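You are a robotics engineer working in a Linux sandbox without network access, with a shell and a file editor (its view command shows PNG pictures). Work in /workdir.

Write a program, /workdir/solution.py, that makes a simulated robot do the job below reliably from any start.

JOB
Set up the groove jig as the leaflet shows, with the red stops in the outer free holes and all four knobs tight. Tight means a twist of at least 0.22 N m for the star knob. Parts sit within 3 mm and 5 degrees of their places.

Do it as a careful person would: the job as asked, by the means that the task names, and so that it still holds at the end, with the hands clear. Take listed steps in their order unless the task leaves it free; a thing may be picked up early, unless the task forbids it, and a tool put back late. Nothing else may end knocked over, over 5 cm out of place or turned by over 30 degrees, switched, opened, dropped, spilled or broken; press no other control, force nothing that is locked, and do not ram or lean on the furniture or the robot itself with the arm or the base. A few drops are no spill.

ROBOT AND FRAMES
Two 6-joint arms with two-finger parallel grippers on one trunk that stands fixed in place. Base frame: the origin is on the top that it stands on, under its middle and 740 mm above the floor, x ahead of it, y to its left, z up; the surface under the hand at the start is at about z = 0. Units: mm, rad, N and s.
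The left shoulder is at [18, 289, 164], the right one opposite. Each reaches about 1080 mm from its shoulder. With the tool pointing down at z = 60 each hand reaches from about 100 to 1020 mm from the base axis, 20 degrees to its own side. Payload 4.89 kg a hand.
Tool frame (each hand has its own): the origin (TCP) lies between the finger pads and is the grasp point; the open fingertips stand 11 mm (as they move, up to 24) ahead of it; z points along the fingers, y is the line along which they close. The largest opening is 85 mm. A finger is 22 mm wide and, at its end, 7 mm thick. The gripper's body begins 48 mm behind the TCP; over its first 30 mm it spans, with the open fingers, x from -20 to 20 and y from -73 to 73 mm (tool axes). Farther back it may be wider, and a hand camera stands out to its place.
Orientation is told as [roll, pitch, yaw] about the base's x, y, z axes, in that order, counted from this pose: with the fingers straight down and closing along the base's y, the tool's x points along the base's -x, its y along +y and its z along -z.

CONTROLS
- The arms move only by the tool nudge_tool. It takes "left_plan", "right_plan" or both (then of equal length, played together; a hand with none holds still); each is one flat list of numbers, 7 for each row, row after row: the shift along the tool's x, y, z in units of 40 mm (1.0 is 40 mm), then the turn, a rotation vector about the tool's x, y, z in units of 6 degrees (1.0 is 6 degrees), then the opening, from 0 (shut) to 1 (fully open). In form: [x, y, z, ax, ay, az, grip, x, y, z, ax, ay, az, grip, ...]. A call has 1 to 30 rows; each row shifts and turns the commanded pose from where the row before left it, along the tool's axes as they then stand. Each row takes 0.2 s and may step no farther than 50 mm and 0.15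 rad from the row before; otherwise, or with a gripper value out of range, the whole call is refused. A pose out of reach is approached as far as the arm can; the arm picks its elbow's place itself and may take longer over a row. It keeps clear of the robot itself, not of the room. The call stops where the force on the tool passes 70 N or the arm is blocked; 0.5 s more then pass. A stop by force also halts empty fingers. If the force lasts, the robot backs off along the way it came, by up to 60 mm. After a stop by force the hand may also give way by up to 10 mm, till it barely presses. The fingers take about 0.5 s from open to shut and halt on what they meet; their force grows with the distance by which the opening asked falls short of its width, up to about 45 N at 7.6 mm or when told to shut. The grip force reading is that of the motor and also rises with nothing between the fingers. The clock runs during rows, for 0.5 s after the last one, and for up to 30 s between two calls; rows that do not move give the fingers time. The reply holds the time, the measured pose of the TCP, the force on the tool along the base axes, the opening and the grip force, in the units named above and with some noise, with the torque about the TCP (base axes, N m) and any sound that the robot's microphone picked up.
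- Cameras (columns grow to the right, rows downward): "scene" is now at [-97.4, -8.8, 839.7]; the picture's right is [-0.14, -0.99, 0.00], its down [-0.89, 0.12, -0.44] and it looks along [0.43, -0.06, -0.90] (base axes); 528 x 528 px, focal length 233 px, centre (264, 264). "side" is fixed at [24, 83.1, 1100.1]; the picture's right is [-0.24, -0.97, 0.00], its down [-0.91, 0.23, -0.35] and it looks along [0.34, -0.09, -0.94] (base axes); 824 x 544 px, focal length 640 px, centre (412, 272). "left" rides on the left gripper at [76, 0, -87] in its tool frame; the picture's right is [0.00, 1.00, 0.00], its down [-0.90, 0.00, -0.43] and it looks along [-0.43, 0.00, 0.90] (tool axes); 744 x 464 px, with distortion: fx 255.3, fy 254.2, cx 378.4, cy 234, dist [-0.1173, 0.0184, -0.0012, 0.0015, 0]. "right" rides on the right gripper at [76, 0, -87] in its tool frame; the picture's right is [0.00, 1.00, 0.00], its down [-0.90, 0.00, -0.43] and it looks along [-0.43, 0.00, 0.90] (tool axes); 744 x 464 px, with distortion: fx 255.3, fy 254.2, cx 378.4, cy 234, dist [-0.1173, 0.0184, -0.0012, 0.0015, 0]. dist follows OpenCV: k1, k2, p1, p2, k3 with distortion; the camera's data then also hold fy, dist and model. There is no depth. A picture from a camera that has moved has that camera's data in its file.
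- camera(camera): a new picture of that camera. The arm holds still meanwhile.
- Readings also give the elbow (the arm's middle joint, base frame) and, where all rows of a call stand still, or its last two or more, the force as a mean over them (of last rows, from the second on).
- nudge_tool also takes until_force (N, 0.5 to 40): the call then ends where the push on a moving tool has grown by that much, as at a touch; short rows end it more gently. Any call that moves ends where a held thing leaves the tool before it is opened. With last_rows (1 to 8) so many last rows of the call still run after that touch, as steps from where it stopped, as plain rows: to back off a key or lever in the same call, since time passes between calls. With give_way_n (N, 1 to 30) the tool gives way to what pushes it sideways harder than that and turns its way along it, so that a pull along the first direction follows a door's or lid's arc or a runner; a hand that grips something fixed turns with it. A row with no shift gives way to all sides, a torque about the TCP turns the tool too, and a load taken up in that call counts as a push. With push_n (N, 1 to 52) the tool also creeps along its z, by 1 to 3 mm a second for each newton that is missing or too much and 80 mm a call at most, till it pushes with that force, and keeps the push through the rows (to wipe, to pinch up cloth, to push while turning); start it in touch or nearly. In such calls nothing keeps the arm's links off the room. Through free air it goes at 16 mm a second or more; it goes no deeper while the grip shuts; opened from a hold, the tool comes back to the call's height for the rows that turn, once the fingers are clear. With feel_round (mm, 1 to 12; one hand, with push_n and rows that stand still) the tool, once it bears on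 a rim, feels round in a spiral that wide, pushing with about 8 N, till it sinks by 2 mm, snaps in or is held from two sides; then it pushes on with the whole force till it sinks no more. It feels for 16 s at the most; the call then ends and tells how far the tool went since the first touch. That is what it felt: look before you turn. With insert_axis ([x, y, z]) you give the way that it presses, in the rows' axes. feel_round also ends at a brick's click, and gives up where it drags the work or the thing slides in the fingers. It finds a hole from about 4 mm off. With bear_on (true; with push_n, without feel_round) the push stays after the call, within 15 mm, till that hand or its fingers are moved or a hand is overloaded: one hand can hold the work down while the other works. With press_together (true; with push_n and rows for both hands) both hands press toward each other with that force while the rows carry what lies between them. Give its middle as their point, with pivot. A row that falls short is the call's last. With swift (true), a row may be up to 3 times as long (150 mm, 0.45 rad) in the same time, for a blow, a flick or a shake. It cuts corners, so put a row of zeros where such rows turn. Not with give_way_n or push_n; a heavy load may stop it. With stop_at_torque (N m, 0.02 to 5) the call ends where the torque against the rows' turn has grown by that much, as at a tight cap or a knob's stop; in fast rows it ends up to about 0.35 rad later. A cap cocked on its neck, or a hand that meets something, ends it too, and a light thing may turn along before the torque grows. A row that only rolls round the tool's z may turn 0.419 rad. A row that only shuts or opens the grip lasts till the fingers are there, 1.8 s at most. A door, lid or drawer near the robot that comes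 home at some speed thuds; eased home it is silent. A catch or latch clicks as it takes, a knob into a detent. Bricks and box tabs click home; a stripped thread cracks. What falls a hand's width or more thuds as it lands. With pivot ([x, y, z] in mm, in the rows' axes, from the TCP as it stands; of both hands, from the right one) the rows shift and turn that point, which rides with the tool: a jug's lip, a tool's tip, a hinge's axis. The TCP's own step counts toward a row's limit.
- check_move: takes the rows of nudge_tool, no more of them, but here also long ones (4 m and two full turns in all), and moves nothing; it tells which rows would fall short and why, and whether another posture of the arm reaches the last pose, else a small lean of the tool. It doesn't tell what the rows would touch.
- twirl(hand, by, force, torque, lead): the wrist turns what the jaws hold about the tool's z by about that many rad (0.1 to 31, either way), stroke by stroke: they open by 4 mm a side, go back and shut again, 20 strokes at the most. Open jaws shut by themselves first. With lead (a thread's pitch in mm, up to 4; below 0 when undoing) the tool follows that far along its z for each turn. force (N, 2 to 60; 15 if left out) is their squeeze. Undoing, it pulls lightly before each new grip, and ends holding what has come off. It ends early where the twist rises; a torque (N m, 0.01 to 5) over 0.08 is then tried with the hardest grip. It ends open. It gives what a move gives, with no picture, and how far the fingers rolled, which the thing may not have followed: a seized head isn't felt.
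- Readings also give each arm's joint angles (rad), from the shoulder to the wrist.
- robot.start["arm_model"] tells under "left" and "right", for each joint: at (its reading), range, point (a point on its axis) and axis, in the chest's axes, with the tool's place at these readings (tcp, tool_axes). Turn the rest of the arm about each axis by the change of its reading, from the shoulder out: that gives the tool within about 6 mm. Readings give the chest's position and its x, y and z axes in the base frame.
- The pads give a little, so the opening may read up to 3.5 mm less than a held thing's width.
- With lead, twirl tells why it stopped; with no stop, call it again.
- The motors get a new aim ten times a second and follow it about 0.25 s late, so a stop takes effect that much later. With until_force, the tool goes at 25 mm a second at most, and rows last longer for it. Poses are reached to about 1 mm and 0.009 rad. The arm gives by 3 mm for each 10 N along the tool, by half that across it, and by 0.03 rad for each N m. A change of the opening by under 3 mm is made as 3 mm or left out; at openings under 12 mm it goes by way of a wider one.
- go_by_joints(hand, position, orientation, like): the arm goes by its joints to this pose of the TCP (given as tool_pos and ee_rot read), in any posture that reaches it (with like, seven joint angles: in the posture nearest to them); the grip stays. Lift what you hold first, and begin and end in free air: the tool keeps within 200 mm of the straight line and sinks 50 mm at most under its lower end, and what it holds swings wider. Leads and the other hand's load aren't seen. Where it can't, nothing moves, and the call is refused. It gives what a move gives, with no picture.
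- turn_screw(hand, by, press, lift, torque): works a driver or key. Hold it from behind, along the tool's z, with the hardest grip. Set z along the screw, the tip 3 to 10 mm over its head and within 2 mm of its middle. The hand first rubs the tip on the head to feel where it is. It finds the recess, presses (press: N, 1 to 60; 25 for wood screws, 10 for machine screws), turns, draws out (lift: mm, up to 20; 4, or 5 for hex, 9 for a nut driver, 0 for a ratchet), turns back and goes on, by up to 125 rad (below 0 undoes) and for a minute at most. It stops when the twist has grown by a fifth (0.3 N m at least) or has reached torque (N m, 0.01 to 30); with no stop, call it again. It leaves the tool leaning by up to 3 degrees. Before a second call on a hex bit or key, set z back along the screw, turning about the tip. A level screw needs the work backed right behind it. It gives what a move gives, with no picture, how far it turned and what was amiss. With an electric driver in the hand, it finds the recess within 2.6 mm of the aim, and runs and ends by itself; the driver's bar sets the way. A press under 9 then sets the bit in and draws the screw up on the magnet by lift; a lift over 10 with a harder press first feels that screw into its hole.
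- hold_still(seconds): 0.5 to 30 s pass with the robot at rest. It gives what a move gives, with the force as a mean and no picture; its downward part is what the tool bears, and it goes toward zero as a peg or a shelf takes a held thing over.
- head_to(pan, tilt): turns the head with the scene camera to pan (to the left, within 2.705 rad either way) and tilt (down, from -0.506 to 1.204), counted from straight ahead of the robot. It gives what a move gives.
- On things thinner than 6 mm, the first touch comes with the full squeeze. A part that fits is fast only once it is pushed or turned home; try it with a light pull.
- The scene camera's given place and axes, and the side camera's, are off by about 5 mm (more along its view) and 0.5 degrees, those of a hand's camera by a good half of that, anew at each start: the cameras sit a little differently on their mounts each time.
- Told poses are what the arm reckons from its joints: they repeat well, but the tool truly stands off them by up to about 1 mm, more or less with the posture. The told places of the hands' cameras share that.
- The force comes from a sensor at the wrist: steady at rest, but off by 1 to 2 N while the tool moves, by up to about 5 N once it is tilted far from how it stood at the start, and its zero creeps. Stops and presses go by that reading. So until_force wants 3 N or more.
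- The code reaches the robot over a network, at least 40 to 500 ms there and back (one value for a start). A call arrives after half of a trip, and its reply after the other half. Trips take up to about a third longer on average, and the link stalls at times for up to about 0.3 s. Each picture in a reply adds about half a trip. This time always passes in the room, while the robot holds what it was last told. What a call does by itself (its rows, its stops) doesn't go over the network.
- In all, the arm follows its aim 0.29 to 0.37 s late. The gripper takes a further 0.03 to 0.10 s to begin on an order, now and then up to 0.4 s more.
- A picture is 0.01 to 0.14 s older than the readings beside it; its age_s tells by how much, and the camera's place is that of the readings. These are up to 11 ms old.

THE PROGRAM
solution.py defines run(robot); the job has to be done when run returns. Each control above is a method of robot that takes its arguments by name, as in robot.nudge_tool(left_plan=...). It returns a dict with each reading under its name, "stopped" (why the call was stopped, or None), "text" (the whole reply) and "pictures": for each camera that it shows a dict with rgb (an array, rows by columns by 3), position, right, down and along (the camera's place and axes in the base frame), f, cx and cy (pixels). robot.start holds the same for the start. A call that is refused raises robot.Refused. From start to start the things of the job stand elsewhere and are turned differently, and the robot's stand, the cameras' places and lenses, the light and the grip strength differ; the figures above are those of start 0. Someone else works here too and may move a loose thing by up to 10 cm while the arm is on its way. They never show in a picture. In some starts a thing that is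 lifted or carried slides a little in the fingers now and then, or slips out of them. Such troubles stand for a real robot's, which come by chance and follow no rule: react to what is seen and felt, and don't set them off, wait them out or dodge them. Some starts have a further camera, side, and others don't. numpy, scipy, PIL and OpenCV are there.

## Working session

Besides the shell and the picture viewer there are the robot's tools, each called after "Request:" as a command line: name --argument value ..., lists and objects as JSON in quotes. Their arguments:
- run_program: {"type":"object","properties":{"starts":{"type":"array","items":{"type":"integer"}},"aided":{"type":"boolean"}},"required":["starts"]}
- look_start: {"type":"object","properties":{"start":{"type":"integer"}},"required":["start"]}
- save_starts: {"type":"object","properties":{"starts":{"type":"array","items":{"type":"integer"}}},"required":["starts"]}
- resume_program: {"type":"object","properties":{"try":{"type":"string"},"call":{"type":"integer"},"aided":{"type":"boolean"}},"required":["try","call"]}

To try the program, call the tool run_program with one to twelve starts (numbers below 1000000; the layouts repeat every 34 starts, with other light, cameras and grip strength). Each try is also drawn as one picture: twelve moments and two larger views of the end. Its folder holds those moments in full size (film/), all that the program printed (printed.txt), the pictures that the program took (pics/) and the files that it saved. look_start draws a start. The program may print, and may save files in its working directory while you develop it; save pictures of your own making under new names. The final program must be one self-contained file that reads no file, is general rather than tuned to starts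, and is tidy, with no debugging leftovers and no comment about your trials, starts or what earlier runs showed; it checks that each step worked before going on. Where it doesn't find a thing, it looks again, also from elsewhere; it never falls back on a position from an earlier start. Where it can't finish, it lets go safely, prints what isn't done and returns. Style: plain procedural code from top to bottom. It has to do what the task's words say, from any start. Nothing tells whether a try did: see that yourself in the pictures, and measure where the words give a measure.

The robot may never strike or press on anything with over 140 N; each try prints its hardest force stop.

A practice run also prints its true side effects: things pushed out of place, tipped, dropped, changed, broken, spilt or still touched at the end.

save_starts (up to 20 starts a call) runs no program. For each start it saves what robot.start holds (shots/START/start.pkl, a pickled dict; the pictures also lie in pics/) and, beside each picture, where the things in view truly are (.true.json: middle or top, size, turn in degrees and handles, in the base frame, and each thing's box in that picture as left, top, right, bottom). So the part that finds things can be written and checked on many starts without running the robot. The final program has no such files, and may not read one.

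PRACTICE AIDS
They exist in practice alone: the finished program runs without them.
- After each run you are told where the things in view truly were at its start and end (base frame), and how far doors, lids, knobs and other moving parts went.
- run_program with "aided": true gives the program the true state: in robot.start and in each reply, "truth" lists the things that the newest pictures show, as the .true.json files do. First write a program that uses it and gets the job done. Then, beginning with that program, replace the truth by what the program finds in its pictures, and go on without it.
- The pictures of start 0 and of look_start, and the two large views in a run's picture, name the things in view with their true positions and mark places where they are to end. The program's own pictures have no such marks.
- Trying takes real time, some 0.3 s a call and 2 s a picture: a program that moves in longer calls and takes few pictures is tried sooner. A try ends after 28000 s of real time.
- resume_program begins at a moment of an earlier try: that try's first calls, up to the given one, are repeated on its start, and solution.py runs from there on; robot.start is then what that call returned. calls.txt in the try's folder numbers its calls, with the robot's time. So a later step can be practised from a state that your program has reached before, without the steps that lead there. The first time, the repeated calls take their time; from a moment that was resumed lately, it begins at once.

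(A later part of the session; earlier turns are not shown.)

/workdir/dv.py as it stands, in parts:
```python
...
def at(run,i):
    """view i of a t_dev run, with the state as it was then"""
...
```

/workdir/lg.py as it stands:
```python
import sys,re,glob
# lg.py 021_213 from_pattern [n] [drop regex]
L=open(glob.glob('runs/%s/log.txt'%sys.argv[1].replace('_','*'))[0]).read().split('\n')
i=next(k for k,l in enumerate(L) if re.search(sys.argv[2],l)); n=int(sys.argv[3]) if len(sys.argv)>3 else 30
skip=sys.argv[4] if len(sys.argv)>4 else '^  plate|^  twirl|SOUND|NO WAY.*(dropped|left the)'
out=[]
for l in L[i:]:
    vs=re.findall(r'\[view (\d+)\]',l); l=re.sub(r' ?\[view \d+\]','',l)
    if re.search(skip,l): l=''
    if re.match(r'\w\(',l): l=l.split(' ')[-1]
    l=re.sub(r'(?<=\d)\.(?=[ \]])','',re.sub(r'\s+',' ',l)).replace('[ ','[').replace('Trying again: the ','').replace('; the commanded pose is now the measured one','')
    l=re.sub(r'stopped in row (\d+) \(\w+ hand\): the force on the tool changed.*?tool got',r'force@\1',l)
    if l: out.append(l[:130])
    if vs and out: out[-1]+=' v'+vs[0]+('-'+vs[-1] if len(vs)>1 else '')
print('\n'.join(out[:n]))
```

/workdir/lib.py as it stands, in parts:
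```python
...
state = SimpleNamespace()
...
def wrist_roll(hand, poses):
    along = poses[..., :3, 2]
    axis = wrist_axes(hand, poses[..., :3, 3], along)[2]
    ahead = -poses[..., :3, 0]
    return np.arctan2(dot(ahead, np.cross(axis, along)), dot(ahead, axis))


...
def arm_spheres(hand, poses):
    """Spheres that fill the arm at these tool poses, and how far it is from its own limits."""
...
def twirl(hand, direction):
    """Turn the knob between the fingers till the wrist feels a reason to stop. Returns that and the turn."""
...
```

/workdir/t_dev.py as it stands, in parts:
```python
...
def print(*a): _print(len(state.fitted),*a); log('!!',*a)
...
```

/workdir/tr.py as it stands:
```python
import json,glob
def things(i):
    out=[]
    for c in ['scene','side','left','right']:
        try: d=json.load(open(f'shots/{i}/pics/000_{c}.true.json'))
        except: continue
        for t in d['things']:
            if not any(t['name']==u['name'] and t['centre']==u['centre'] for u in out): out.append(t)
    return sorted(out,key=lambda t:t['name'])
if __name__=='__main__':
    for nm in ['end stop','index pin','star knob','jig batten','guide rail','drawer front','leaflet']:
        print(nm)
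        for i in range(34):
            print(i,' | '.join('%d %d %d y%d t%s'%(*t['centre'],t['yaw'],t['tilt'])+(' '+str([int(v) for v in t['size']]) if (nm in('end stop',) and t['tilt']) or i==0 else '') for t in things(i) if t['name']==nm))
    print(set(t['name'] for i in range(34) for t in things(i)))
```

```bash
cd /workdir && cat > e2.py <<'E'
from dv import *
np.set_printoptions(suppress=True,linewidth=170,precision=2)
for r,ii in (('025*343',(90,91,92,93,94,95)),('025*368',(94,95,96,97,101))):
    for i in ii:
        v=at(r,i); h=state.held[v.hand]
        print(r,i,v.hand,v.tool[:3,3],'roll %.2f'%wrist_roll(v.hand,v.tool),'slack %.0f'%arm_spheres(v.hand,v.tool[None])[2][0],h and h.in_hand[:3,3],state.reply['time_s'],[t['centre'] for t in state.reply['truth'] if 'knob' in t['name']])
E
python3 e2.py; sed -n 455,480p runs/025_start343/calls.txt; python3 lg.py 025_368 '# 981' 75 '^  plate'
```

```text
025*343 90 right [283.2 -76.  118.5] roll -0.13 slack 22 [-0.27 -0.   29.59] 1329.7 [[408.0, 224.0, 59.0], [408.0, -76.0, 59.0], [283.0, -76.0, 101.0], [284.0, 224.0, 59.0]]
025*343 91 right [282.4 -76.2  94.4] roll -0.13 slack 22 [-0.68 -0.46 30.22] 1332.6 [[408.0, 224.0, 59.0], [408.0, -76.0, 59.0], [283.0, -76.0, 77.0], [284.0, 224.0, 59.0]]
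025*343 92 left [392.4 117.3 207.8] roll -0.09 slack 22 None 1377.3 [[408.0, 224.0, 59.0], [408.0, -76.0, 59.0], [284.0, -76.0, 63.0], [284.0, 224.0, 59.0]]
025*343 93 left [361.8  64.7 192.8] roll 0.05 slack 22 None 1379.7 [[408.0, 224.0, 59.0], [408.0, -76.0, 59.0], [284.0, -76.0, 63.0], [284.0, 224.0, 59.0]]
025*343 94 right [228.7 -55.  146.3] roll 0.35 slack 22 None 1402.1 [[408.0, 224.0, 59.0], [408.0, -76.0, 59.0], [284.0, -76.0, 63.0], [284.0, 224.0, 59.0]]
025*343 95 right [284.1 -79.8 131.4] roll 0.50 slack 22 None 1404.5 [[408.0, 224.0, 59.0], [408.0, -76.0, 59.0], [284.0, -76.0, 63.0], [284.0, 224.0, 59.0]]
025*368 94 left [283.4 126.3 118.5] roll -0.49 slack 22 [-0.19 -0.04 29.78] 1135.6 [[284.0, 126.0, 101.0], [408.0, 124.0, 59.0], [216.0, -378.0, 12.0], [243.0, -572.0, 12.0]]
025*368 95 left [283.6 126.   93.6] roll -0.50 slack 22 [-0.77 -0.07 29.75] 1138.1 [[284.0, 126.0, 76.0], [408.0, 124.0, 59.0], [216.0, -378.0, 12.0], [243.0, -572.0, 12.0]]
025*368 96 right [331.4  36.9 208. ] roll -0.25 slack 22 None 1194.4 [[228.0, 127.0, 20.0], [408.0, 124.0, 59.0], [216.0, -378.0, 12.0], [243.0, -572.0, 12.0]]
025*368 97 right [362.2 -15.4 193.7] roll -0.13 slack 22 None 1196.3 [[228.0, 127.0, 20.0], [408.0, 124.0, 59.0], [216.0, -378.0, 12.0], [243.0, -572.0, 12.0]]
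025*368 101 right [283.8 125.5 105.7] roll 0.62 slack 22 [ 0.13  0.12 41.18] 1243.4 [[228.0, 127.0, 20.0], [408.0, 124.0, 59.0], [216.0, -378.0, 12.0], [284.0, 124.0, 76.0]]
455 1330.2 s camera
456 1332.6 s nudge_tool
457 1333.0 s camera
458 1334.6 s nudge_tool
459 1337.5 s nudge_tool
460 1357.8 s twirl
461 1360.4 s twirl
462 1361.9 s nudge_tool
463 1364.8 s nudge_tool
464 1366.5 s nudge_tool
465 1368.6 s nudge_tool
466 1369.1 s check_move
467 1372.4 s nudge_tool
468 1372.9 s check_move
469 1375.2 s nudge_tool
470 1375.6 s check_move
471 1377.3 s nudge_tool
472 1377.7 s camera
473 1379.7 s nudge_tool
474 1380.1 s camera
475 1392.8 s nudge_tool
476 1393.2 s check_move
477 1396.7 s nudge_tool
478 1397.1 s check_move
479 1400.0 s nudge_tool
480 1400.4 s check_move
# 981 knob t=1097 real=1059 v92-93
pick knob left [303 -403 -0] 0.91 [-1.1 -1.5 0.1] 0.011 tilt 0.0 cost 1.41
 grasp 32.0 [0.2 0.5 0.3] [-0.5, 0.2, -0.8] v94
 held 0.89 0.89 [-0.4 -0.02 -0.03] [0 -0.006 -0.001] v95
 held 0.87 0.87 [-0.01 -0.2 0.58] [0 -0 0.001]
 stud stopped in row 10 (l [-1 0 8.4] [-0.2 0.2 -1.3 -0.07 -0.03 0 ]
 twirl the grip shut on nothing 5.236 [282.7 125.9 82.4]
 twirl the jaws are shut, and hold nothing 0.0 [282.7 125.9 82.4]
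!! knob did not run down its stud. v96-99
pick knob right [243 -572 -3] 0.93 [0.4 -1.3 2.6] 0.002 tilt 0.0 cost 2.1
 grasp 32.5 [0.6 -0.1 0.4] [0.5, -0.3, 0.9] v100
 held 0.87 0.87 [0.02 0.1 0.38] [0 -0.008 -0.003] v101
 held 0.79 0.79 [0.1 -0.14 0.08] [0.001 -0.003 -0.001]
 stud stopped in row 12 (r [-0.1 -0.8 7.9] [0.4 0 0.4 0 0.09 -0.02]
 twirl None 19.024 [284 124.4 92.6]
 twirl None 15.708 [284.2 125 90.1]
 twirl the twist at the wrist rose to the torque asked for 3.159 [284.3 124.6 89.9]
 torque 32.5 0.004:0.11 0.013:0.02 0.029:0.55 v102-103
 seated 0.73 71 [0.13 -0.45 0.03] [0.5 0.5] False
# 1063 knob t=1427 real=1277 v104-105
pick knob right [217 -377 -0] 0.98 [-0.7 0.1 0 ] 0.013 tilt 0.35 cost 1.07
 grasp 32.0 [-0.2 -0.8 0.7] [0.3, -0.1, -0.3] v106
 held 0.89 0.89 [0.19 -0.05 0.03] [0 -0 -0.004]
 put down [328.5 -313.9 12.2] True v107-108
pick knob right [329 -314 0] 0.93 [0.5 0.6 -0 ] 0.004 tilt 0.0 cost 0.01
 grasp 32.0 [-0.1 -0.3 0.1] [0.8, 0.0, 0.4] v109
 held 0.85 0.85 [-0.2 -0.1 0.41] [-0 -0.004 0.002] v110
 held 0.81 0.81 [-0.19 0.12 0.28] [-0 -0 0.001]
 stud stopped in row 11 (r [0.9 -0.6 7.5] [3.7 -0.3 0.1 0.11 0.1 -0.03]
 twirl None 17.977 [408.5 -175.1 81.3]
 twirl None 15.708 [408.1 -175.6 78.6]
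 twirl the twist at the wrist rose to the torque asked for 3.979 [408.3 -175.2 77.7] v111-112
 seated 0.82 82 [0.05 -0.33 -0.49] [0.6 0.6] False
# 1112 knob t=1666 real=1423 v113-114
pick knob left [220 129 28] 0.6 [0 0 0] 0.0 tilt 0.55 cost 4.78
!! knob does not lie as it was thought to.
SEARCH knob 36 v115-118
 next [400 -105 57] 166.3 v119-120
 next [400 135 57] 132.2 v121-122
 next [0 256 10] 117.5 v123-126
 next [520 375 10] 106.1 v127-128
 next [-0 -24 10] 88.9 v129-130
 next [200 495 10] 76.6 v131-132
 next [239 -345 10] 65.9 v133-134
 next [-40 456 10] 48.1 v135-136
 next [-1 -544 10] 42.7 v137-138
 next [599 -545 10] 36.4 v139-140
 next [400 -185 57] 27.2 v141-142
 next [-40 16 10] 24.6
 NO WAY left [-106 130 165] False v143-144
 next [-41 -384 10] 22.0
 next [120 416 10] 21.0 v145-146
 next [639 -265 10] 19.5 v147-148
 next [39 -344 10] 16.8 v149-150
 next [280 135 57] 15.3 v151-152
 next [40 496 10] 13.8 v153-154
 next [119 -424 10] 12.7 v155-156
 next [400 135 57] 11.4 v157-160
 next [-41 -424 10] 10.6
 next [0 376 10] 10.1 v161-164
k(225,125,17|-0.22|0.56)
SEARCH knob 36 v165-168
 next [360 -105 46] 174.2 v169-172
 next [240 375 10] 133.2 v173-176
 next [40 -224 10] 108.2 v177-178
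 next [400 135 57] 89.3 v179-180
 next [-40 336 10] 79.5 v181-182
 next [440 -185 28] 69.3 v183-184
 next [80 536 10] 60.2
 NO WAY left [118 601 174] False
 NO WAY left [80 611 174] False
 NO WAY left [43 601 174] False v185-186
 next [-40 -24 10] 54.4
 NO WAY right [-89 -109 85] False
 next [199 -505 10] 52.6 v187-188
```

```bash
cd /workdir && grep "^#" runs/025_start368/log.txt; awk '{print $4}' runs/025_start368/calls.txt | sort | uniq -c; cat runs/025_*/log.txt runs/023_*/log.txt | grep -A3 -E "^  stud" | grep -E "stud|twirl the" | awk '/stud/{n=split($0,a,"[][]"); printf "\n%s | ",a[2]} /twirl/{n=split($0,a,"[][]"); printf "%s",a[2]}' | awk '{print $3, $7}' | sort -n | tr '\n' ';'
```

```text
# 53 batten t=73 real=261 [view 17] [view 18]
# 120 batten t=217 real=371 [view 29] [view 30]
# 148 front t=259 real=403 [view 35] [view 36]
# 179 pin t=308 real=445 [view 41] [view 42]
# 273 pin t=419 real=530 [view 50] [view 51]
# 872 rail t=779 real=849 [view 73] [view 74]
# 904 rail t=829 real=886 [view 79] [view 80]
# 936 knob t=881 real=923 [view 86] [view 87]
# 981 knob t=1097 real=1059 [view 92] [view 93]
# 1063 knob t=1427 real=1277 [view 104] [view 105]
# 1112 knob t=1666 real=1423 [view 113] [view 114]
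# 1568 stop t=2755 real=2414 [view 219] [view 220]
# 1598 stop t=2801 real=2443 [view 225] [view 226]
# 1630 end t=2845 real=2472
    231 camera
    802 check_move
    583 nudge_tool
     14 twirl
 ;| ;| ;5.7 74.;6. 75.;6.3 73.5;6.3 76.;6.4 80.7;6.5 75.5;6.5 76.5;6.5 76.8;6.6 74.6;6.6 74.8;6.6 79.5;6.7 76.7;6.7 77.7;6.7 78.1;6.7 78.7;6.8 76.1;6.8 77.1;6.8 77.4;6.8 78.2;6.9 75.8;6.9 76.2;6.9 76.6;6.9 76.6;6.9 77.2;6.9 77.4;6.9 77.8;6.9 78.;6.9 78.2;6.9 79.1;6.9 81.5;7. 76.5;7. 76.5;7. 77.5;7. 77.7;7. 78.;7. 78.3;7. 78.4;7. 78.5;7. 78.5;7. 78.7;7. 80.1;7. 80.1;7.1 76.5;7.1 76.7;7.1 76.7;7.1 77.5;7.1 77.7;7.1 78.;7.1 78.1;7.1 78.5;7.1 78.8;7.1 79.2;7.1 79.2;7.2 77.2;7.2 77.3;7.2 77.4;7.2 78.;7.2 78.1;7.2 78.5;7.2 79.2;7.3 76.2;7.3 77.6;7.3 78.;7.3 78.6;7.3 78.8;7.3 78.9;7.3 79.4;7.3 79.4;7.3 79.9;7.4 77.8;7.4 78.3;7.4 78.7;7.4 78.8;7.4 79.6;7.4 82.6;7.5 77.;7.5 77.7;7.5 77.7;7.5 77.8;7.5 78.4;7.6 77.1;7.6 78.8;7.6 79.9;7.6 81.1;7.9 78.9;7.9 89.9;8. 78.5;8.1 78.5;8.1 79.1;8.1 80.3;8.3 75.8;8.4 82.4282.7;8.4 99.6280.9;8.8 ;
```

```bash
cd /workdir && cat > solution.py <<'E'
def run(robot):
    print(robot.start["text"][:1800])
    print([t['centre'] for t in robot.camera(camera="right")["truth"] if 'knob' in t['name']])
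E
sed -n 995,1010p runs/025_start368/calls.txt
```

```text
995 1115.1 s check_move
996 1116.6 s nudge_tool
997 1116.8 s camera
998 1118.5 s nudge_tool
999 1118.7 s camera
1000 1122.2 s nudge_tool
1001 1125.5 s nudge_tool
1002 1127.1 s nudge_tool
1003 1129.3 s nudge_tool
1004 1129.5 s check_move
1005 1134.4 s nudge_tool
1006 1135.6 s nudge_tool
1007 1135.9 s camera
1008 1138.1 s nudge_tool
1009 1138.4 s camera
1010 1140.5 s nudge_tool
```

Request:
resume_program --try "025_start343" --call 460 --aided true

```text
start 343: the program ran to its end; ended at 1359 s after 1 calls; force stops 0; side effects: none; picture: runs/026_start343/film.png
truly, at the start (base frame, mm): drawer front middle [413.0, 514.0, 9.0], turned -23.0 degrees; jig batten middle [148.0, 52.0, 10.0], turned 28.0 degrees; guide rail middle [293.0, 292.0, 5.0], turned 7.0 degrees; end stop middle [496.0, -186.0, 26.0], turned -90.0 degrees; index pin middle [362.0, -134.0, 29.0], turned -71.0 degrees; jig batten middle [123.0, -166.0, 10.0], turned -101.0 degrees; guide rail middle [331.0, 391.0, 5.0], turned 176.0 degrees; end stop middle [496.0, -236.0, 26.0], turned -90.0 degrees; index pin middle [634.0, -228.0, 29.0], turned -134.0 degrees; star knob middle [259.0, -267.0, 12.0], turned -36.0 degrees; star knob middle [532.0, -387.0, 12.0], turned 36.0 degrees; star knob middle [162.0, -284.0, 12.0], turned -60.0 degrees; star knob middle [517.0, -479.0, 12.0], turned -12.0 degrees; leaflet middle [580.0, 63.0, 133.0], turned -91.0 degrees
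truly, at the end (base frame, mm): drawer front middle [346.0, 74.0, 27.0], turned -90.0 degrees; jig batten middle [346.0, 224.0, 27.0], turned 90.0 degrees; guide rail middle [283.0, 74.0, 42.0], turned 90.0 degrees; end stop middle [496.0, -186.0, 26.0], turned -90.0 degrees; index pin middle [346.0, 191.0, 37.0], turned -49.0 degrees; jig batten middle [346.0, -76.0, 28.0], turned -90.0 degrees; guide rail middle [407.0, 74.0, 42.0], turned 90.0 degrees; end stop middle [496.0, -236.0, 26.0], turned -90.0 degrees; index pin middle [346.0, -43.0, 37.0], turned -95.0 degrees; star knob middle [408.0, 224.0, 59.0], turned 170.0 degrees; star knob middle [408.0, -76.0, 59.0], turned -92.0 degrees; star knob middle [284.0, -76.0, 63.0], turned -174.0 degrees; star knob middle [284.0, 224.0, 59.0], turned -3.0 degrees; leaflet middle [580.0, 63.0, 133.0], turned -91.0 degrees
time_s: 1357.8
left_tool_pos: [284.4, 224.7, 136.4]
left_ee_rot: [-0.011, -0.009, -0.084]
left_wrist_force: [0.9, -0.4, 0.7]
left_mean force: [1.01, -0.58, 0.63]
left_wrist_torque: [0.07, 0.15, 0.05]
left_opening: 43.2
left_grip_force: 0.2
left_joint angles: [0.241, -0.473, 0.0, 2.478, 2.016, 1.562, 0.157]
left_elbow: [-130.1, 458.9, 542.0]
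right_tool_pos: [280.6, -79.6, 99.6]
right_ee_rot: [-0.004, 0.022, 1.222]
right_wrist_force: [0.0, 0.4, -0.8]
right_mean force: [0.01, 0.43, -0.49]
right_wrist_torque: [-0.04, 0.01, 0.01]
right_opening: 0.0
right_grip_force: 44.0
right_joint angles: [0.668, -0.04, 0.0, 2.288, 2.231, 1.587, -0.553]
right_elbow: [42.1, -425.0, 589.1]
chest position: [-0.1, -0.2, 164.0]
chest axes: [[1.0, 0.0, 0.0], [0.0, 1.0, 0.0], [0.0, 0.0, 1.0]]
head pan, tilt: [0.105, 1.14]
fingers rolled: 2.443
strokes: 2
stopped: the grip shut on nothing
[[408.0, 224.0, 59.0], [408.0, -76.0, 59.0], [284.0, -76.0, 63.0], [284.0, 224.0, 59.0]]
```

```bash
cd /workdir && cat > solution.py <<'E'
def run(robot):
    def show(r):
        k=[(t['centre'],t['yaw'],t.get('tilt')) for t in robot.camera(camera="right")["truth"] if 'knob' in t['name'] and t['centre'][0]<350 and t['centre'][1]<100]
        print(r['time_s'],r['right_tool_pos'],r['right_ee_rot'],r['right_wrist_force'],r['right_wrist_torque'],r['right_opening'],r.get('fingers rolled'),r['stopped'],k)
    show(robot.start)
    for i in range(8):
        show(robot.twirl(hand="right",by=0.9,force=20.0,lead=1.25,torque=0.38))
E
```

```text
(no output)
```

Request:
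resume_program --try "025_start343" --call 459 --aided true

```text
start 343: the program ran to its end; ended at 1368 s after 17 calls; force stops 0; side effects: none; picture: runs/027_start343/film.png
truly, at the start (base frame, mm): drawer front middle [413.0, 514.0, 9.0], turned -23.0 degrees; jig batten middle [148.0, 52.0, 10.0], turned 28.0 degrees; guide rail middle [293.0, 292.0, 5.0], turned 7.0 degrees; end stop middle [496.0, -186.0, 26.0], turned -90.0 degrees; index pin middle [362.0, -134.0, 29.0], turned -71.0 degrees; jig batten middle [123.0, -166.0, 10.0], turned -101.0 degrees; guide rail middle [331.0, 391.0, 5.0], turned 176.0 degrees; end stop middle [496.0, -236.0, 26.0], turned -90.0 degrees; index pin middle [634.0, -228.0, 29.0], turned -134.0 degrees; star knob middle [259.0, -267.0, 12.0], turned -36.0 degrees; star knob middle [532.0, -387.0, 12.0], turned 36.0 degrees; star knob middle [162.0, -284.0, 12.0], turned -60.0 degrees; star knob middle [517.0, -479.0, 12.0], turned -12.0 degrees; leaflet middle [580.0, 63.0, 133.0], turned -91.0 degrees
truly, at the end (base frame, mm): drawer front middle [346.0, 74.0, 27.0], turned -90.0 degrees; jig batten middle [346.0, 224.0, 27.0], turned 90.0 degrees; guide rail middle [283.0, 74.0, 42.0], turned 90.0 degrees; end stop middle [496.0, -186.0, 26.0], turned -90.0 degrees; index pin middle [346.0, 191.0, 37.0], turned -49.0 degrees; jig batten middle [346.0, -76.0, 28.0], turned -90.0 degrees; guide rail middle [407.0, 74.0, 42.0], turned 90.0 degrees; end stop middle [496.0, -236.0, 26.0], turned -90.0 degrees; index pin middle [346.0, -43.0, 37.0], turned -95.0 degrees; star knob middle [408.0, 224.0, 59.0], turned 170.0 degrees; star knob middle [408.0, -76.0, 59.0], turned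 -92.0 degrees; star knob middle [230.0, -64.0, 16.0], turned 28.0 degrees; star knob middle [284.0, 224.0, 59.0], turned -3.0 degrees; leaflet middle [580.0, 63.0, 133.0], turned -91.0 degrees
1337.5 [281.8, -76.1, 85.7] [-0.004, 0.017, 0.522] [0.0, 0.7, 0.1] [-0.09, -0.02, 0.04] 32.0 None stopped in row 10 (right hand): the force on the tool changed by as much as was asked; the commanded pose now lies on the row's line, as far along as the tool got [([282.0, -76.0, 68.0], -90.0, 1)]
1344.8 [281.8, -76.7, 85.6] [-0.012, 0.016, -0.373] [0.1, 0.5, -0.3] [-0.06, -0.01, 0.03] 47.6 0.908 None [([230.0, -64.0, 16.0], 28.0, 90)]
1348.2 [281.8, -76.7, 85.6] [-0.012, 0.016, -0.373] [0.1, 0.4, -0.4] [-0.05, -0.01, 0.02] 0.0 0.0 the jaws are shut, and hold nothing [([230.0, -64.0, 16.0], 28.0, 90)]
1351.4 [281.8, -76.7, 85.6] [-0.012, 0.016, -0.373] [0.2, 0.6, -0.1] [-0.06, -0.01, 0.02] 0.0 0.0 the jaws are shut, and hold nothing [([230.0, -64.0, 16.0], 28.0, 90)]
1354.6 [281.8, -76.7, 85.6] [-0.012, 0.016, -0.373] [0.0, 0.7, -0.4] [-0.08, -0.02, 0.03] 0.0 0.0 the jaws are shut, and hold nothing [([230.0, -64.0, 16.0], 28.0, 90)]
1357.7 [281.8, -76.7, 85.6] [-0.012, 0.016, -0.373] [0.1, 0.5, -0.3] [-0.06, -0.01, 0.02] 0.0 0.0 the jaws are shut, and hold nothing [([230.0, -64.0, 16.0], 28.0, 90)]
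1360.9 [281.8, -76.7, 85.6] [-0.012, 0.016, -0.373] [0.0, 0.6, -0.3] [-0.06, -0.02, 0.02] 0.0 0.0 the jaws are shut, and hold nothing [([230.0, -64.0, 16.0], 28.0, 90)]
1364.1 [281.8, -76.7, 85.6] [-0.012, 0.016, -0.373] [0.0, 0.4, -0.2] [-0.05, -0.02, 0.02] 0.0 0.0 the jaws are shut, and hold nothing [([230.0, -64.0, 16.0], 28.0, 90)]
1367.3 [281.8, -76.7, 85.6] [-0.012, 0.016, -0.373] [0.0, 0.6, -0.2] [-0.07, -0.03, 0.03] 0.0 0.0 the jaws are shut, and hold nothing [([230.0, -64.0, 16.0], 28.0, 90)]
```

```bash
cd /workdir && cat > solution.py <<'E'
def run(robot):
    def show(r):
        k=[(t['centre'],t['yaw'],t.get('tilt')) for t in robot.camera(camera="right")["truth"] if 'knob' in t['name'] and t['centre'][0]<350 and t['centre'][1]<100]
        extra={a:b for a,b in r.items() if not a.startswith(('left','right','chest','head','text','pict','truth','time'))}
        print(r['time_s'],r['right_tool_pos'],r['right_ee_rot'],r['right_wrist_force'],r['right_opening'],extra,k)
    still=[0,0,0,0,0,0,0]
    def feel(): show(robot.nudge_tool(right_plan=still*2,push_n=6,feel_round=4))
    def go(x,y):
        robot.nudge_tool(right_plan=[0,0,-8/40,0,0,0,0]+still+[x/40,y/40,0,0,0,0,0])
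        show(robot.nudge_tool(right_plan=[0,0,1.2/40,0,0,0,0]*12,until_force=5))
    feel(); feel()
    go(0,2.5); feel()
    go(-2.5,0); feel()
    go(0,0); feel()
    show(robot.twirl(hand="right",by=8,force=20.0,lead=1.25,torque=0.38))
    for i in range(2):
        r=robot.twirl(hand="right",by=-31,force=20.0,lead=-1.25,torque=0.76); show(r)
        if r['stopped']: break
    show(robot.nudge_tool(right_plan=[0,0,-2/40,0,0,0,0]*8,until_force=15))
E
```

```text
(no output)
```

Request:
resume_program --try "025_start343" --call 459 --aided true

```text
start 343: the program ran to its end; ended at 1496 s after 25 calls; force stops 0; side effects: star knob is still touched; picture: runs/028_start343/film.png
truly, at the start (base frame, mm): drawer front middle [413.0, 514.0, 9.0], turned -23.0 degrees; jig batten middle [148.0, 52.0, 10.0], turned 28.0 degrees; guide rail middle [293.0, 292.0, 5.0], turned 7.0 degrees; end stop middle [496.0, -186.0, 26.0], turned -90.0 degrees; index pin middle [362.0, -134.0, 29.0], turned -71.0 degrees; jig batten middle [123.0, -166.0, 10.0], turned -101.0 degrees; guide rail middle [331.0, 391.0, 5.0], turned 176.0 degrees; end stop middle [496.0, -236.0, 26.0], turned -90.0 degrees; index pin middle [634.0, -228.0, 29.0], turned -134.0 degrees; star knob middle [259.0, -267.0, 12.0], turned -36.0 degrees; star knob middle [532.0, -387.0, 12.0], turned 36.0 degrees; star knob middle [162.0, -284.0, 12.0], turned -60.0 degrees; star knob middle [517.0, -479.0, 12.0], turned -12.0 degrees; leaflet middle [580.0, 63.0, 133.0], turned -91.0 degrees
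truly, at the end (base frame, mm): drawer front middle [346.0, 74.0, 27.0], turned -90.0 degrees; jig batten middle [346.0, 224.0, 27.0], turned 90.0 degrees; guide rail middle [283.0, 74.0, 42.0], turned 90.0 degrees; end stop middle [496.0, -186.0, 26.0], turned -90.0 degrees; index pin middle [346.0, 191.0, 37.0], turned -49.0 degrees; jig batten middle [346.0, -76.0, 28.0], turned -90.0 degrees; guide rail middle [407.0, 74.0, 42.0], turned 90.0 degrees; end stop middle [496.0, -236.0, 26.0], turned -90.0 degrees; index pin middle [346.0, -43.0, 37.0], turned -95.0 degrees; star knob middle [408.0, 224.0, 59.0], turned 170.0 degrees; star knob middle [408.0, -76.0, 59.0], turned -92.0 degrees; star knob middle [284.0, -76.0, 88.0], turned 71.0 degrees; star knob middle [284.0, 224.0, 59.0], turned -3.0 degrees; leaflet middle [580.0, 63.0, 133.0], turned -91.0 degrees
mmanded pose is now the measured one'} [([284.0, -76.0, 66.0], -90.0, 0)]
1353.6 [282.2, -73.6, 85.9] [-0.005, 0.017, 0.522] [0.1, 0.3, 0.3] 32.0 {'stopped': "stopped in row 8 (right hand): the force on the tool changed by as much as was asked; the commanded pose now lies on the row's line, as far along as the tool got", 'stopped in row 8 (right hand)': "the force on the tool changed by as much as was asked; the commanded pose now lies on the row's line, as far along as the tool got"} [([283.0, -73.0, 68.0], -90.0, 0)]
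1372.0 [283.7, -76.2, 84.4] [-0.005, 0.003, 0.513] [-7.5, 21.3, -1.1] 32.0 {'stopped': None, 'the right tool went since the first touch': [1.4, -2.6, -1.7]} [([284.0, -76.0, 66.0], -90.0, 0)]
1376.8 [288.4, -81.1, 86.0] [-0.012, 0.005, 0.513] [0.0, 0.7, 0.4] 32.0 {'stopped': "stopped in row 8 (right hand): the force on the tool changed by as much as was asked; the commanded pose now lies on the row's line, as far along as the tool got", 'stopped in row 8 (right hand)': "the force on the tool changed by as much as was asked; the commanded pose now lies on the row's line, as far along as the tool got"} [([289.0, -81.0, 68.0], -90.0, 0)]
1395.1 [288.3, -79.9, 86.1] [-0.012, 0.009, 0.504] [-0.6, -1.9, 4.9] 32.0 {'stopped': None, 'the right tool went since the first touch': [-0.1, 1.2, 0.0]} [([289.0, -80.0, 68.0], -90.0, 1)]
1399.9 [288.4, -79.7, 86.0] [-0.012, 0.009, 0.513] [0.1, 0.5, 0.3] 32.0 {'stopped': "stopped in row 8 (right hand): the force on the tool changed by as much as was asked; the commanded pose now lies on the row's line, as far along as the tool got", 'stopped in row 8 (right hand)': "the force on the tool changed by as much as was asked; the commanded pose now lies on the row's line, as far along as the tool got"} [([289.0, -80.0, 68.0], -90.0, 1)]
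1418.1 [283.9, -76.0, 85.5] [-0.002, 0.009, 0.518] [-19.0, 11.9, 6.3] 32.0 {'stopped': None, 'the right tool went since the first touch': [-4.7, 3.7, -0.4]} [([284.0, -76.0, 66.0], -90.0, 0)]
1451.5 [283.7, -75.8, 84.5] [-0.014, 0.0, -1.201] [-0.1, 0.5, -0.6] 47.6 {'stopped': None, 'fingers rolled': 7.994, 'strokes': 4} [([284.0, -76.0, 65.0], 171.0, 0)]
1492.0 [283.6, -76.3, 91.3] [0.005, -0.011, -2.95] [0.0, 0.6, -1.1] 32.0 {'stopped': 'it has come off its thread and is still held', 'fingers rolled': -10.821, 'strokes': 4} [([284.0, -76.0, 72.0], 71.0, 1)]
1495.3 [283.6, -76.5, 107.4] [0.005, -0.011, -2.95] [0.1, 0.8, -1.0] 32.0 {'stopped': None} [([284.0, -76.0, 88.0], 71.0, 1)]
```

```bash
cd /workdir; grep -B5 -A3 "passed its limit" runs/025_start368/log.txt | cut -c1-200; for s in 342 343 355 361 368; do echo "== $s"; grep -B1 -A3 "NO GRASP" runs/025_start$s/log.txt | cut -c1-210 | sed 's/the force on the tool changed.*got//'; done; echo; python3 lg.py 025_361 '# .* pin' 45; grep -B3 -A3 "no way to the pin" runs/025_start345/log.txt | cut -c1-150
```

```text
  NO WAY right [ 122. -544.  219.] False
  next [  39. -344.   10.] 14.4 [view 199] [view 200]
  next [  0. 416.  10.] 13.1 [view 201] [view 202] [view 203] [view 204]
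s(497,-335,30|1.00|0.87) s(496,-285,30|1.00|0.84) k(223,125,12|-1.00|0.55)
drag knob left [223. 125.  48.] [-30.   4.   0.] 0.0
  STOP 1473 stopped in row 6 (left hand): the force on the tool passed its limit at 70 N (the readings are from after the stop); the commanded pose is now the mea
  dragged [-0.3  -0.1  -1.8   0.03 -0.03 -0.01] [-22.9   2.8   6.6] [view 205] [view 206] [view 207] [view 208]
pick knob right [203. 122.  16.] 0.81 [-0.8  1.8  0. ] 0.023 tilt 0.58 cost 7.39
  grasp 31.5 [ 0.2 -3.8  1.8] [1.7, -13.1, 6.9]
== 342
pick rail left [300. 298.   0.] 1.0 [ 0.4 -0.1 -0.2] 0.002 tilt 0.0 cost 0.88
  NO GRASP None 0.0 [-0.   0.4  3. ]
!! Trying again: the left hand got no grip on the rail. [view 55] [view 56]
pick rail left [300. 298.  -0.] 0.99 [0.2 0.3 0.2] 0.001 tilt 0.17 cost 1.48
  grasp 37.9 [0.1 0.1 0.3] [1.3, -1.5, 0.7] [view 57]
== 343
pick rail left [293. 293.   2.] 1.0 [ 0.4 -1.2 -2. ] 0.008 tilt 0.0 cost 1.11
  NO GRASP None 0.0 [ 0.7 -0.2  2.8]
!! Trying again: the left hand got no grip on the rail. [view 55] [view 56]
pick rail left [293. 292.   0.] 1.0 [ 0.5 -0.5 -0.1] 0.011 tilt 0.0 cost 1.7
  grasp 38.0 [0.5 0.2 1.3] [-0.4, 0.0, 0.9] [view 57]
== 355
pick rail left [335. 388.   0.] 1.0 [ 0.4 -0.5 -0.1] 0.004 tilt 0.0 cost 0.82
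  NO GRASP None 0.0 [0.2 0.7 3. ]
!! Trying again: the left hand got no grip on the rail. [view 57] [view 58]
pick rail left [298. 333.   0.] 0.98 [ 0.3 -0.9 -0.1] 0.001 tilt 0.17 cost 0.99
  grasp 38.0 [ 0.1  0.3 -0.5] [0.7, 0.2, 0.9] [view 59]
== 361
pick knob right [ 159. -368.   -0.] 0.77 [-0. -1. -0.] 0.033 tilt 0.7 cost 3.69
  NO GRASP fell short 52.5 [-0.3 -0.3 47.3]
!! Trying again: the right hand got no grip on the knob. [view 98] [view 99]
pick knob right [ 159. -369.   -0.] 0.72 [-0.1  0.2 -0. ] 0.029 tilt 0.7 cost 5.17
  grasp 32.4 [ 0.6 -0.8  1.2] [1.6, 0.0, -0.5] [view 100]
== 368
pick pin right [  68. -315.   -0.] 0.88 [-0.5 -0.7 -0. ] 0.005 tilt 0.7 cost 4.0
  NO GRASP fell short 38.0 [-0.3  0.3 23.8]
!! Trying again: the right hand got no grip on the pin. [view 43] [view 44]
pick pin left [ 423. -234.    9.] 0.86 [-1.2 -0.9  0. ] 0.006 tilt 0.52 cost 4.68
  grasp 17.2 [ 0.3 -0.7  0.1] [-2.0, -0.5, 0.4] [view 45]
--
pick pin right [  68. -316.   -0.] 0.57 [-0.5 -0.5  0. ] 0.007 tilt 1.05 cost 5.77
  NO GRASP fell short 38.0 [-0.2  0.3 24.3]
!! Trying again: the right hand got no grip on the pin.
SEARCH pin 36 [view 52] [view 53] [view 54] [view 55]
r(264,291,7|1.00|0.89) k(243,-571,9|1.00|0.75) k(303,-403,12|1.00|0.71) k(217,-377,12|1.00|0.63) k(635,-415,12|1.00|0.73) s(497,-335,30|1.00|0.87) s(496,-285,30|1.00|0.84) r(379,506,5|1.00|1.00) p(67,-317,29|1.

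# 139 pin t=200 real=303 v35-36
pick pin right [277 -483 0] 0.72 [0 -0.1 0 ] 0.007 tilt 0.17 cost 0.31
 grasp 17.1 [0.1 -0.5 -0.4] [0.5, 0.5, 0.6] v37
 held 0.6 0.0 [2.94 0.26 -4.56] [-0.001 -0.014 -0 ]
 holes [56] [[-0.3, 1.2]] v38
 held 0.7 0.7 [0.23 -0.11 0.35] [0 -0 0]
 holes [43] [[-0.3, 0.9]]
 lower None [-0.3 -0 0.4] [0.4 -0.2 -0.6 -0.06 0.02 -0.01]
 lower None [0.5 -0.2 1.1] [0.7 -0.7 2.2 0 0.09 0 ]
 seat stopped in row 4 (ri [0.4 -0.2 5.1] [0.9 -0.4 0.7 0.05 0.16 -0.01] v39
 held 0.59 0.59 [0.01 0.08 -0.08] [-0 0.011 -0 ]
 holes [42] [[0.2, 0.4]]
 lower None [-0.2 0 -0.3] [0.2 0 0.2 -0.02 0.05 0.03]
 lower None [-0.3 0.1 1.4] [0 -0.2 3.2 -0.1 -0.02 -0.02]
 seat stopped in row 4 (ri [-0.3 0.1 5.4] [1.1 0.1 -0.3 -0.05 0.12 -0.02] v40
 held 0.6 0.6 [-0.1 -0.11 -0.28] [0 0.011 -0 ]
 holes [40] [[-0.1, 0.4]]
 lower None [-0.3 -0 0.1] [0.3 -0.7 0.7 0.11 0.05 0 ]
 lower None [-0.3 -0 1.2] [-0.3 -2 3.7 0.02 -0.01 -0.01]
 lower None [0.2 0.4 1.1] [0.1 -2.7 3 -0.09 0.01 -0.01]
 seat stopped in row 5 (ri [0.1 0.4 5.1] [0.8 -0.7 0.2 0.06 0.16 -0.01] v41
 held 0.59 0.59 [-0.3 0.29 0.07] [-0 -0.011 0 ]
 holes [39] [[-0.0, 0.2]]
 lower None [0.8 1.6 10.3] [-0.4 -0.7 22.3 -0.08 0.02 0.01]
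 lower None [0.9 1.2 9.5] [-1.4 -0.7 22.8 -0.14 0.04 0.02] v42
 held 0.63 0.63 [0.22 -0.17 -0.12] [-0 0.008 -0 ]
 holes [47] [[0.0, -0.1]]
 lower None [0.1 1.5 9.5] [-1.6 0.9 22.4 -0.04 0 0.01]
 lower None [0.4 1.7 8.8] [-1.2 0.9 20.1 -0.12 -0.01 0 ] v43
 held 0.51 0.51 [0.15 0.07 -0.51] [-0 0.02 0 ]
 holes [38] [[0.1, -0.1]] v44
 held 0.58 0.58 [0.03 -0.12 -0.18] [0.001 0.01 0 ]
 holes [49] [[0.1, -0.1]]
 lower None [0.5 1 9.6] [-0.8 0.2 22.1 -0.06 0.09 -0.02]
 lower None [0.7 0.8 9.3] [-1.5 -0.7 22.1 -0.13 0.09 -0.04]
!! pin does not go in. v45
 held 0.79 0.79 [0.18 -0.27 -0.04] [0.001 0.012 -0 ]
 put down [247 98.3 32.8] True v46-49
pick pin left [247 98 0] 0.71 [0 -1.3 0 ] 0.007 tilt 0.0 cost 0.0
 grasp 17.1 [-0.1 0.3 0.2] [0.3, 0.5, 0.8] v50
 held 0.71 0.71 [-0.07 0.01 -0.18] [0.001 -0.006 0 ]
 holes [82] [[0.1, -0.3]] v51
 held 0.54 0.54 [0.17 -0.07 0.43] [0 -0.003 0 ]
 holes [77] [[0.2, -0.2]]
 lower None [-0.2 -0.3 0.5] [0.6 -0.1 -0.2 0.01 0.01 0.01]
  seated 0.78 66 [ 0.51 -0.1   0.86] [1. 1.] False
# 183 pin t=320 real=364
  NO WAY right [ 628. -240.  110.] False
!! Trying again: the right hand found no way to the pin. [view 41] [view 42]
pick pin right [ 628. -240.    0.] 0.85 [-0.  -0.3 -0. ] 0.003 tilt 0.17 cost 0.68
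  grasp 17.0 [ 0.5 -0.4 -0.3] [-0.4, -0.3, 0.5] [view 43]
  held 0.87 0.87 [ 0.03  0.57 -0.54] [-0.003  0.01   0.   ]
```

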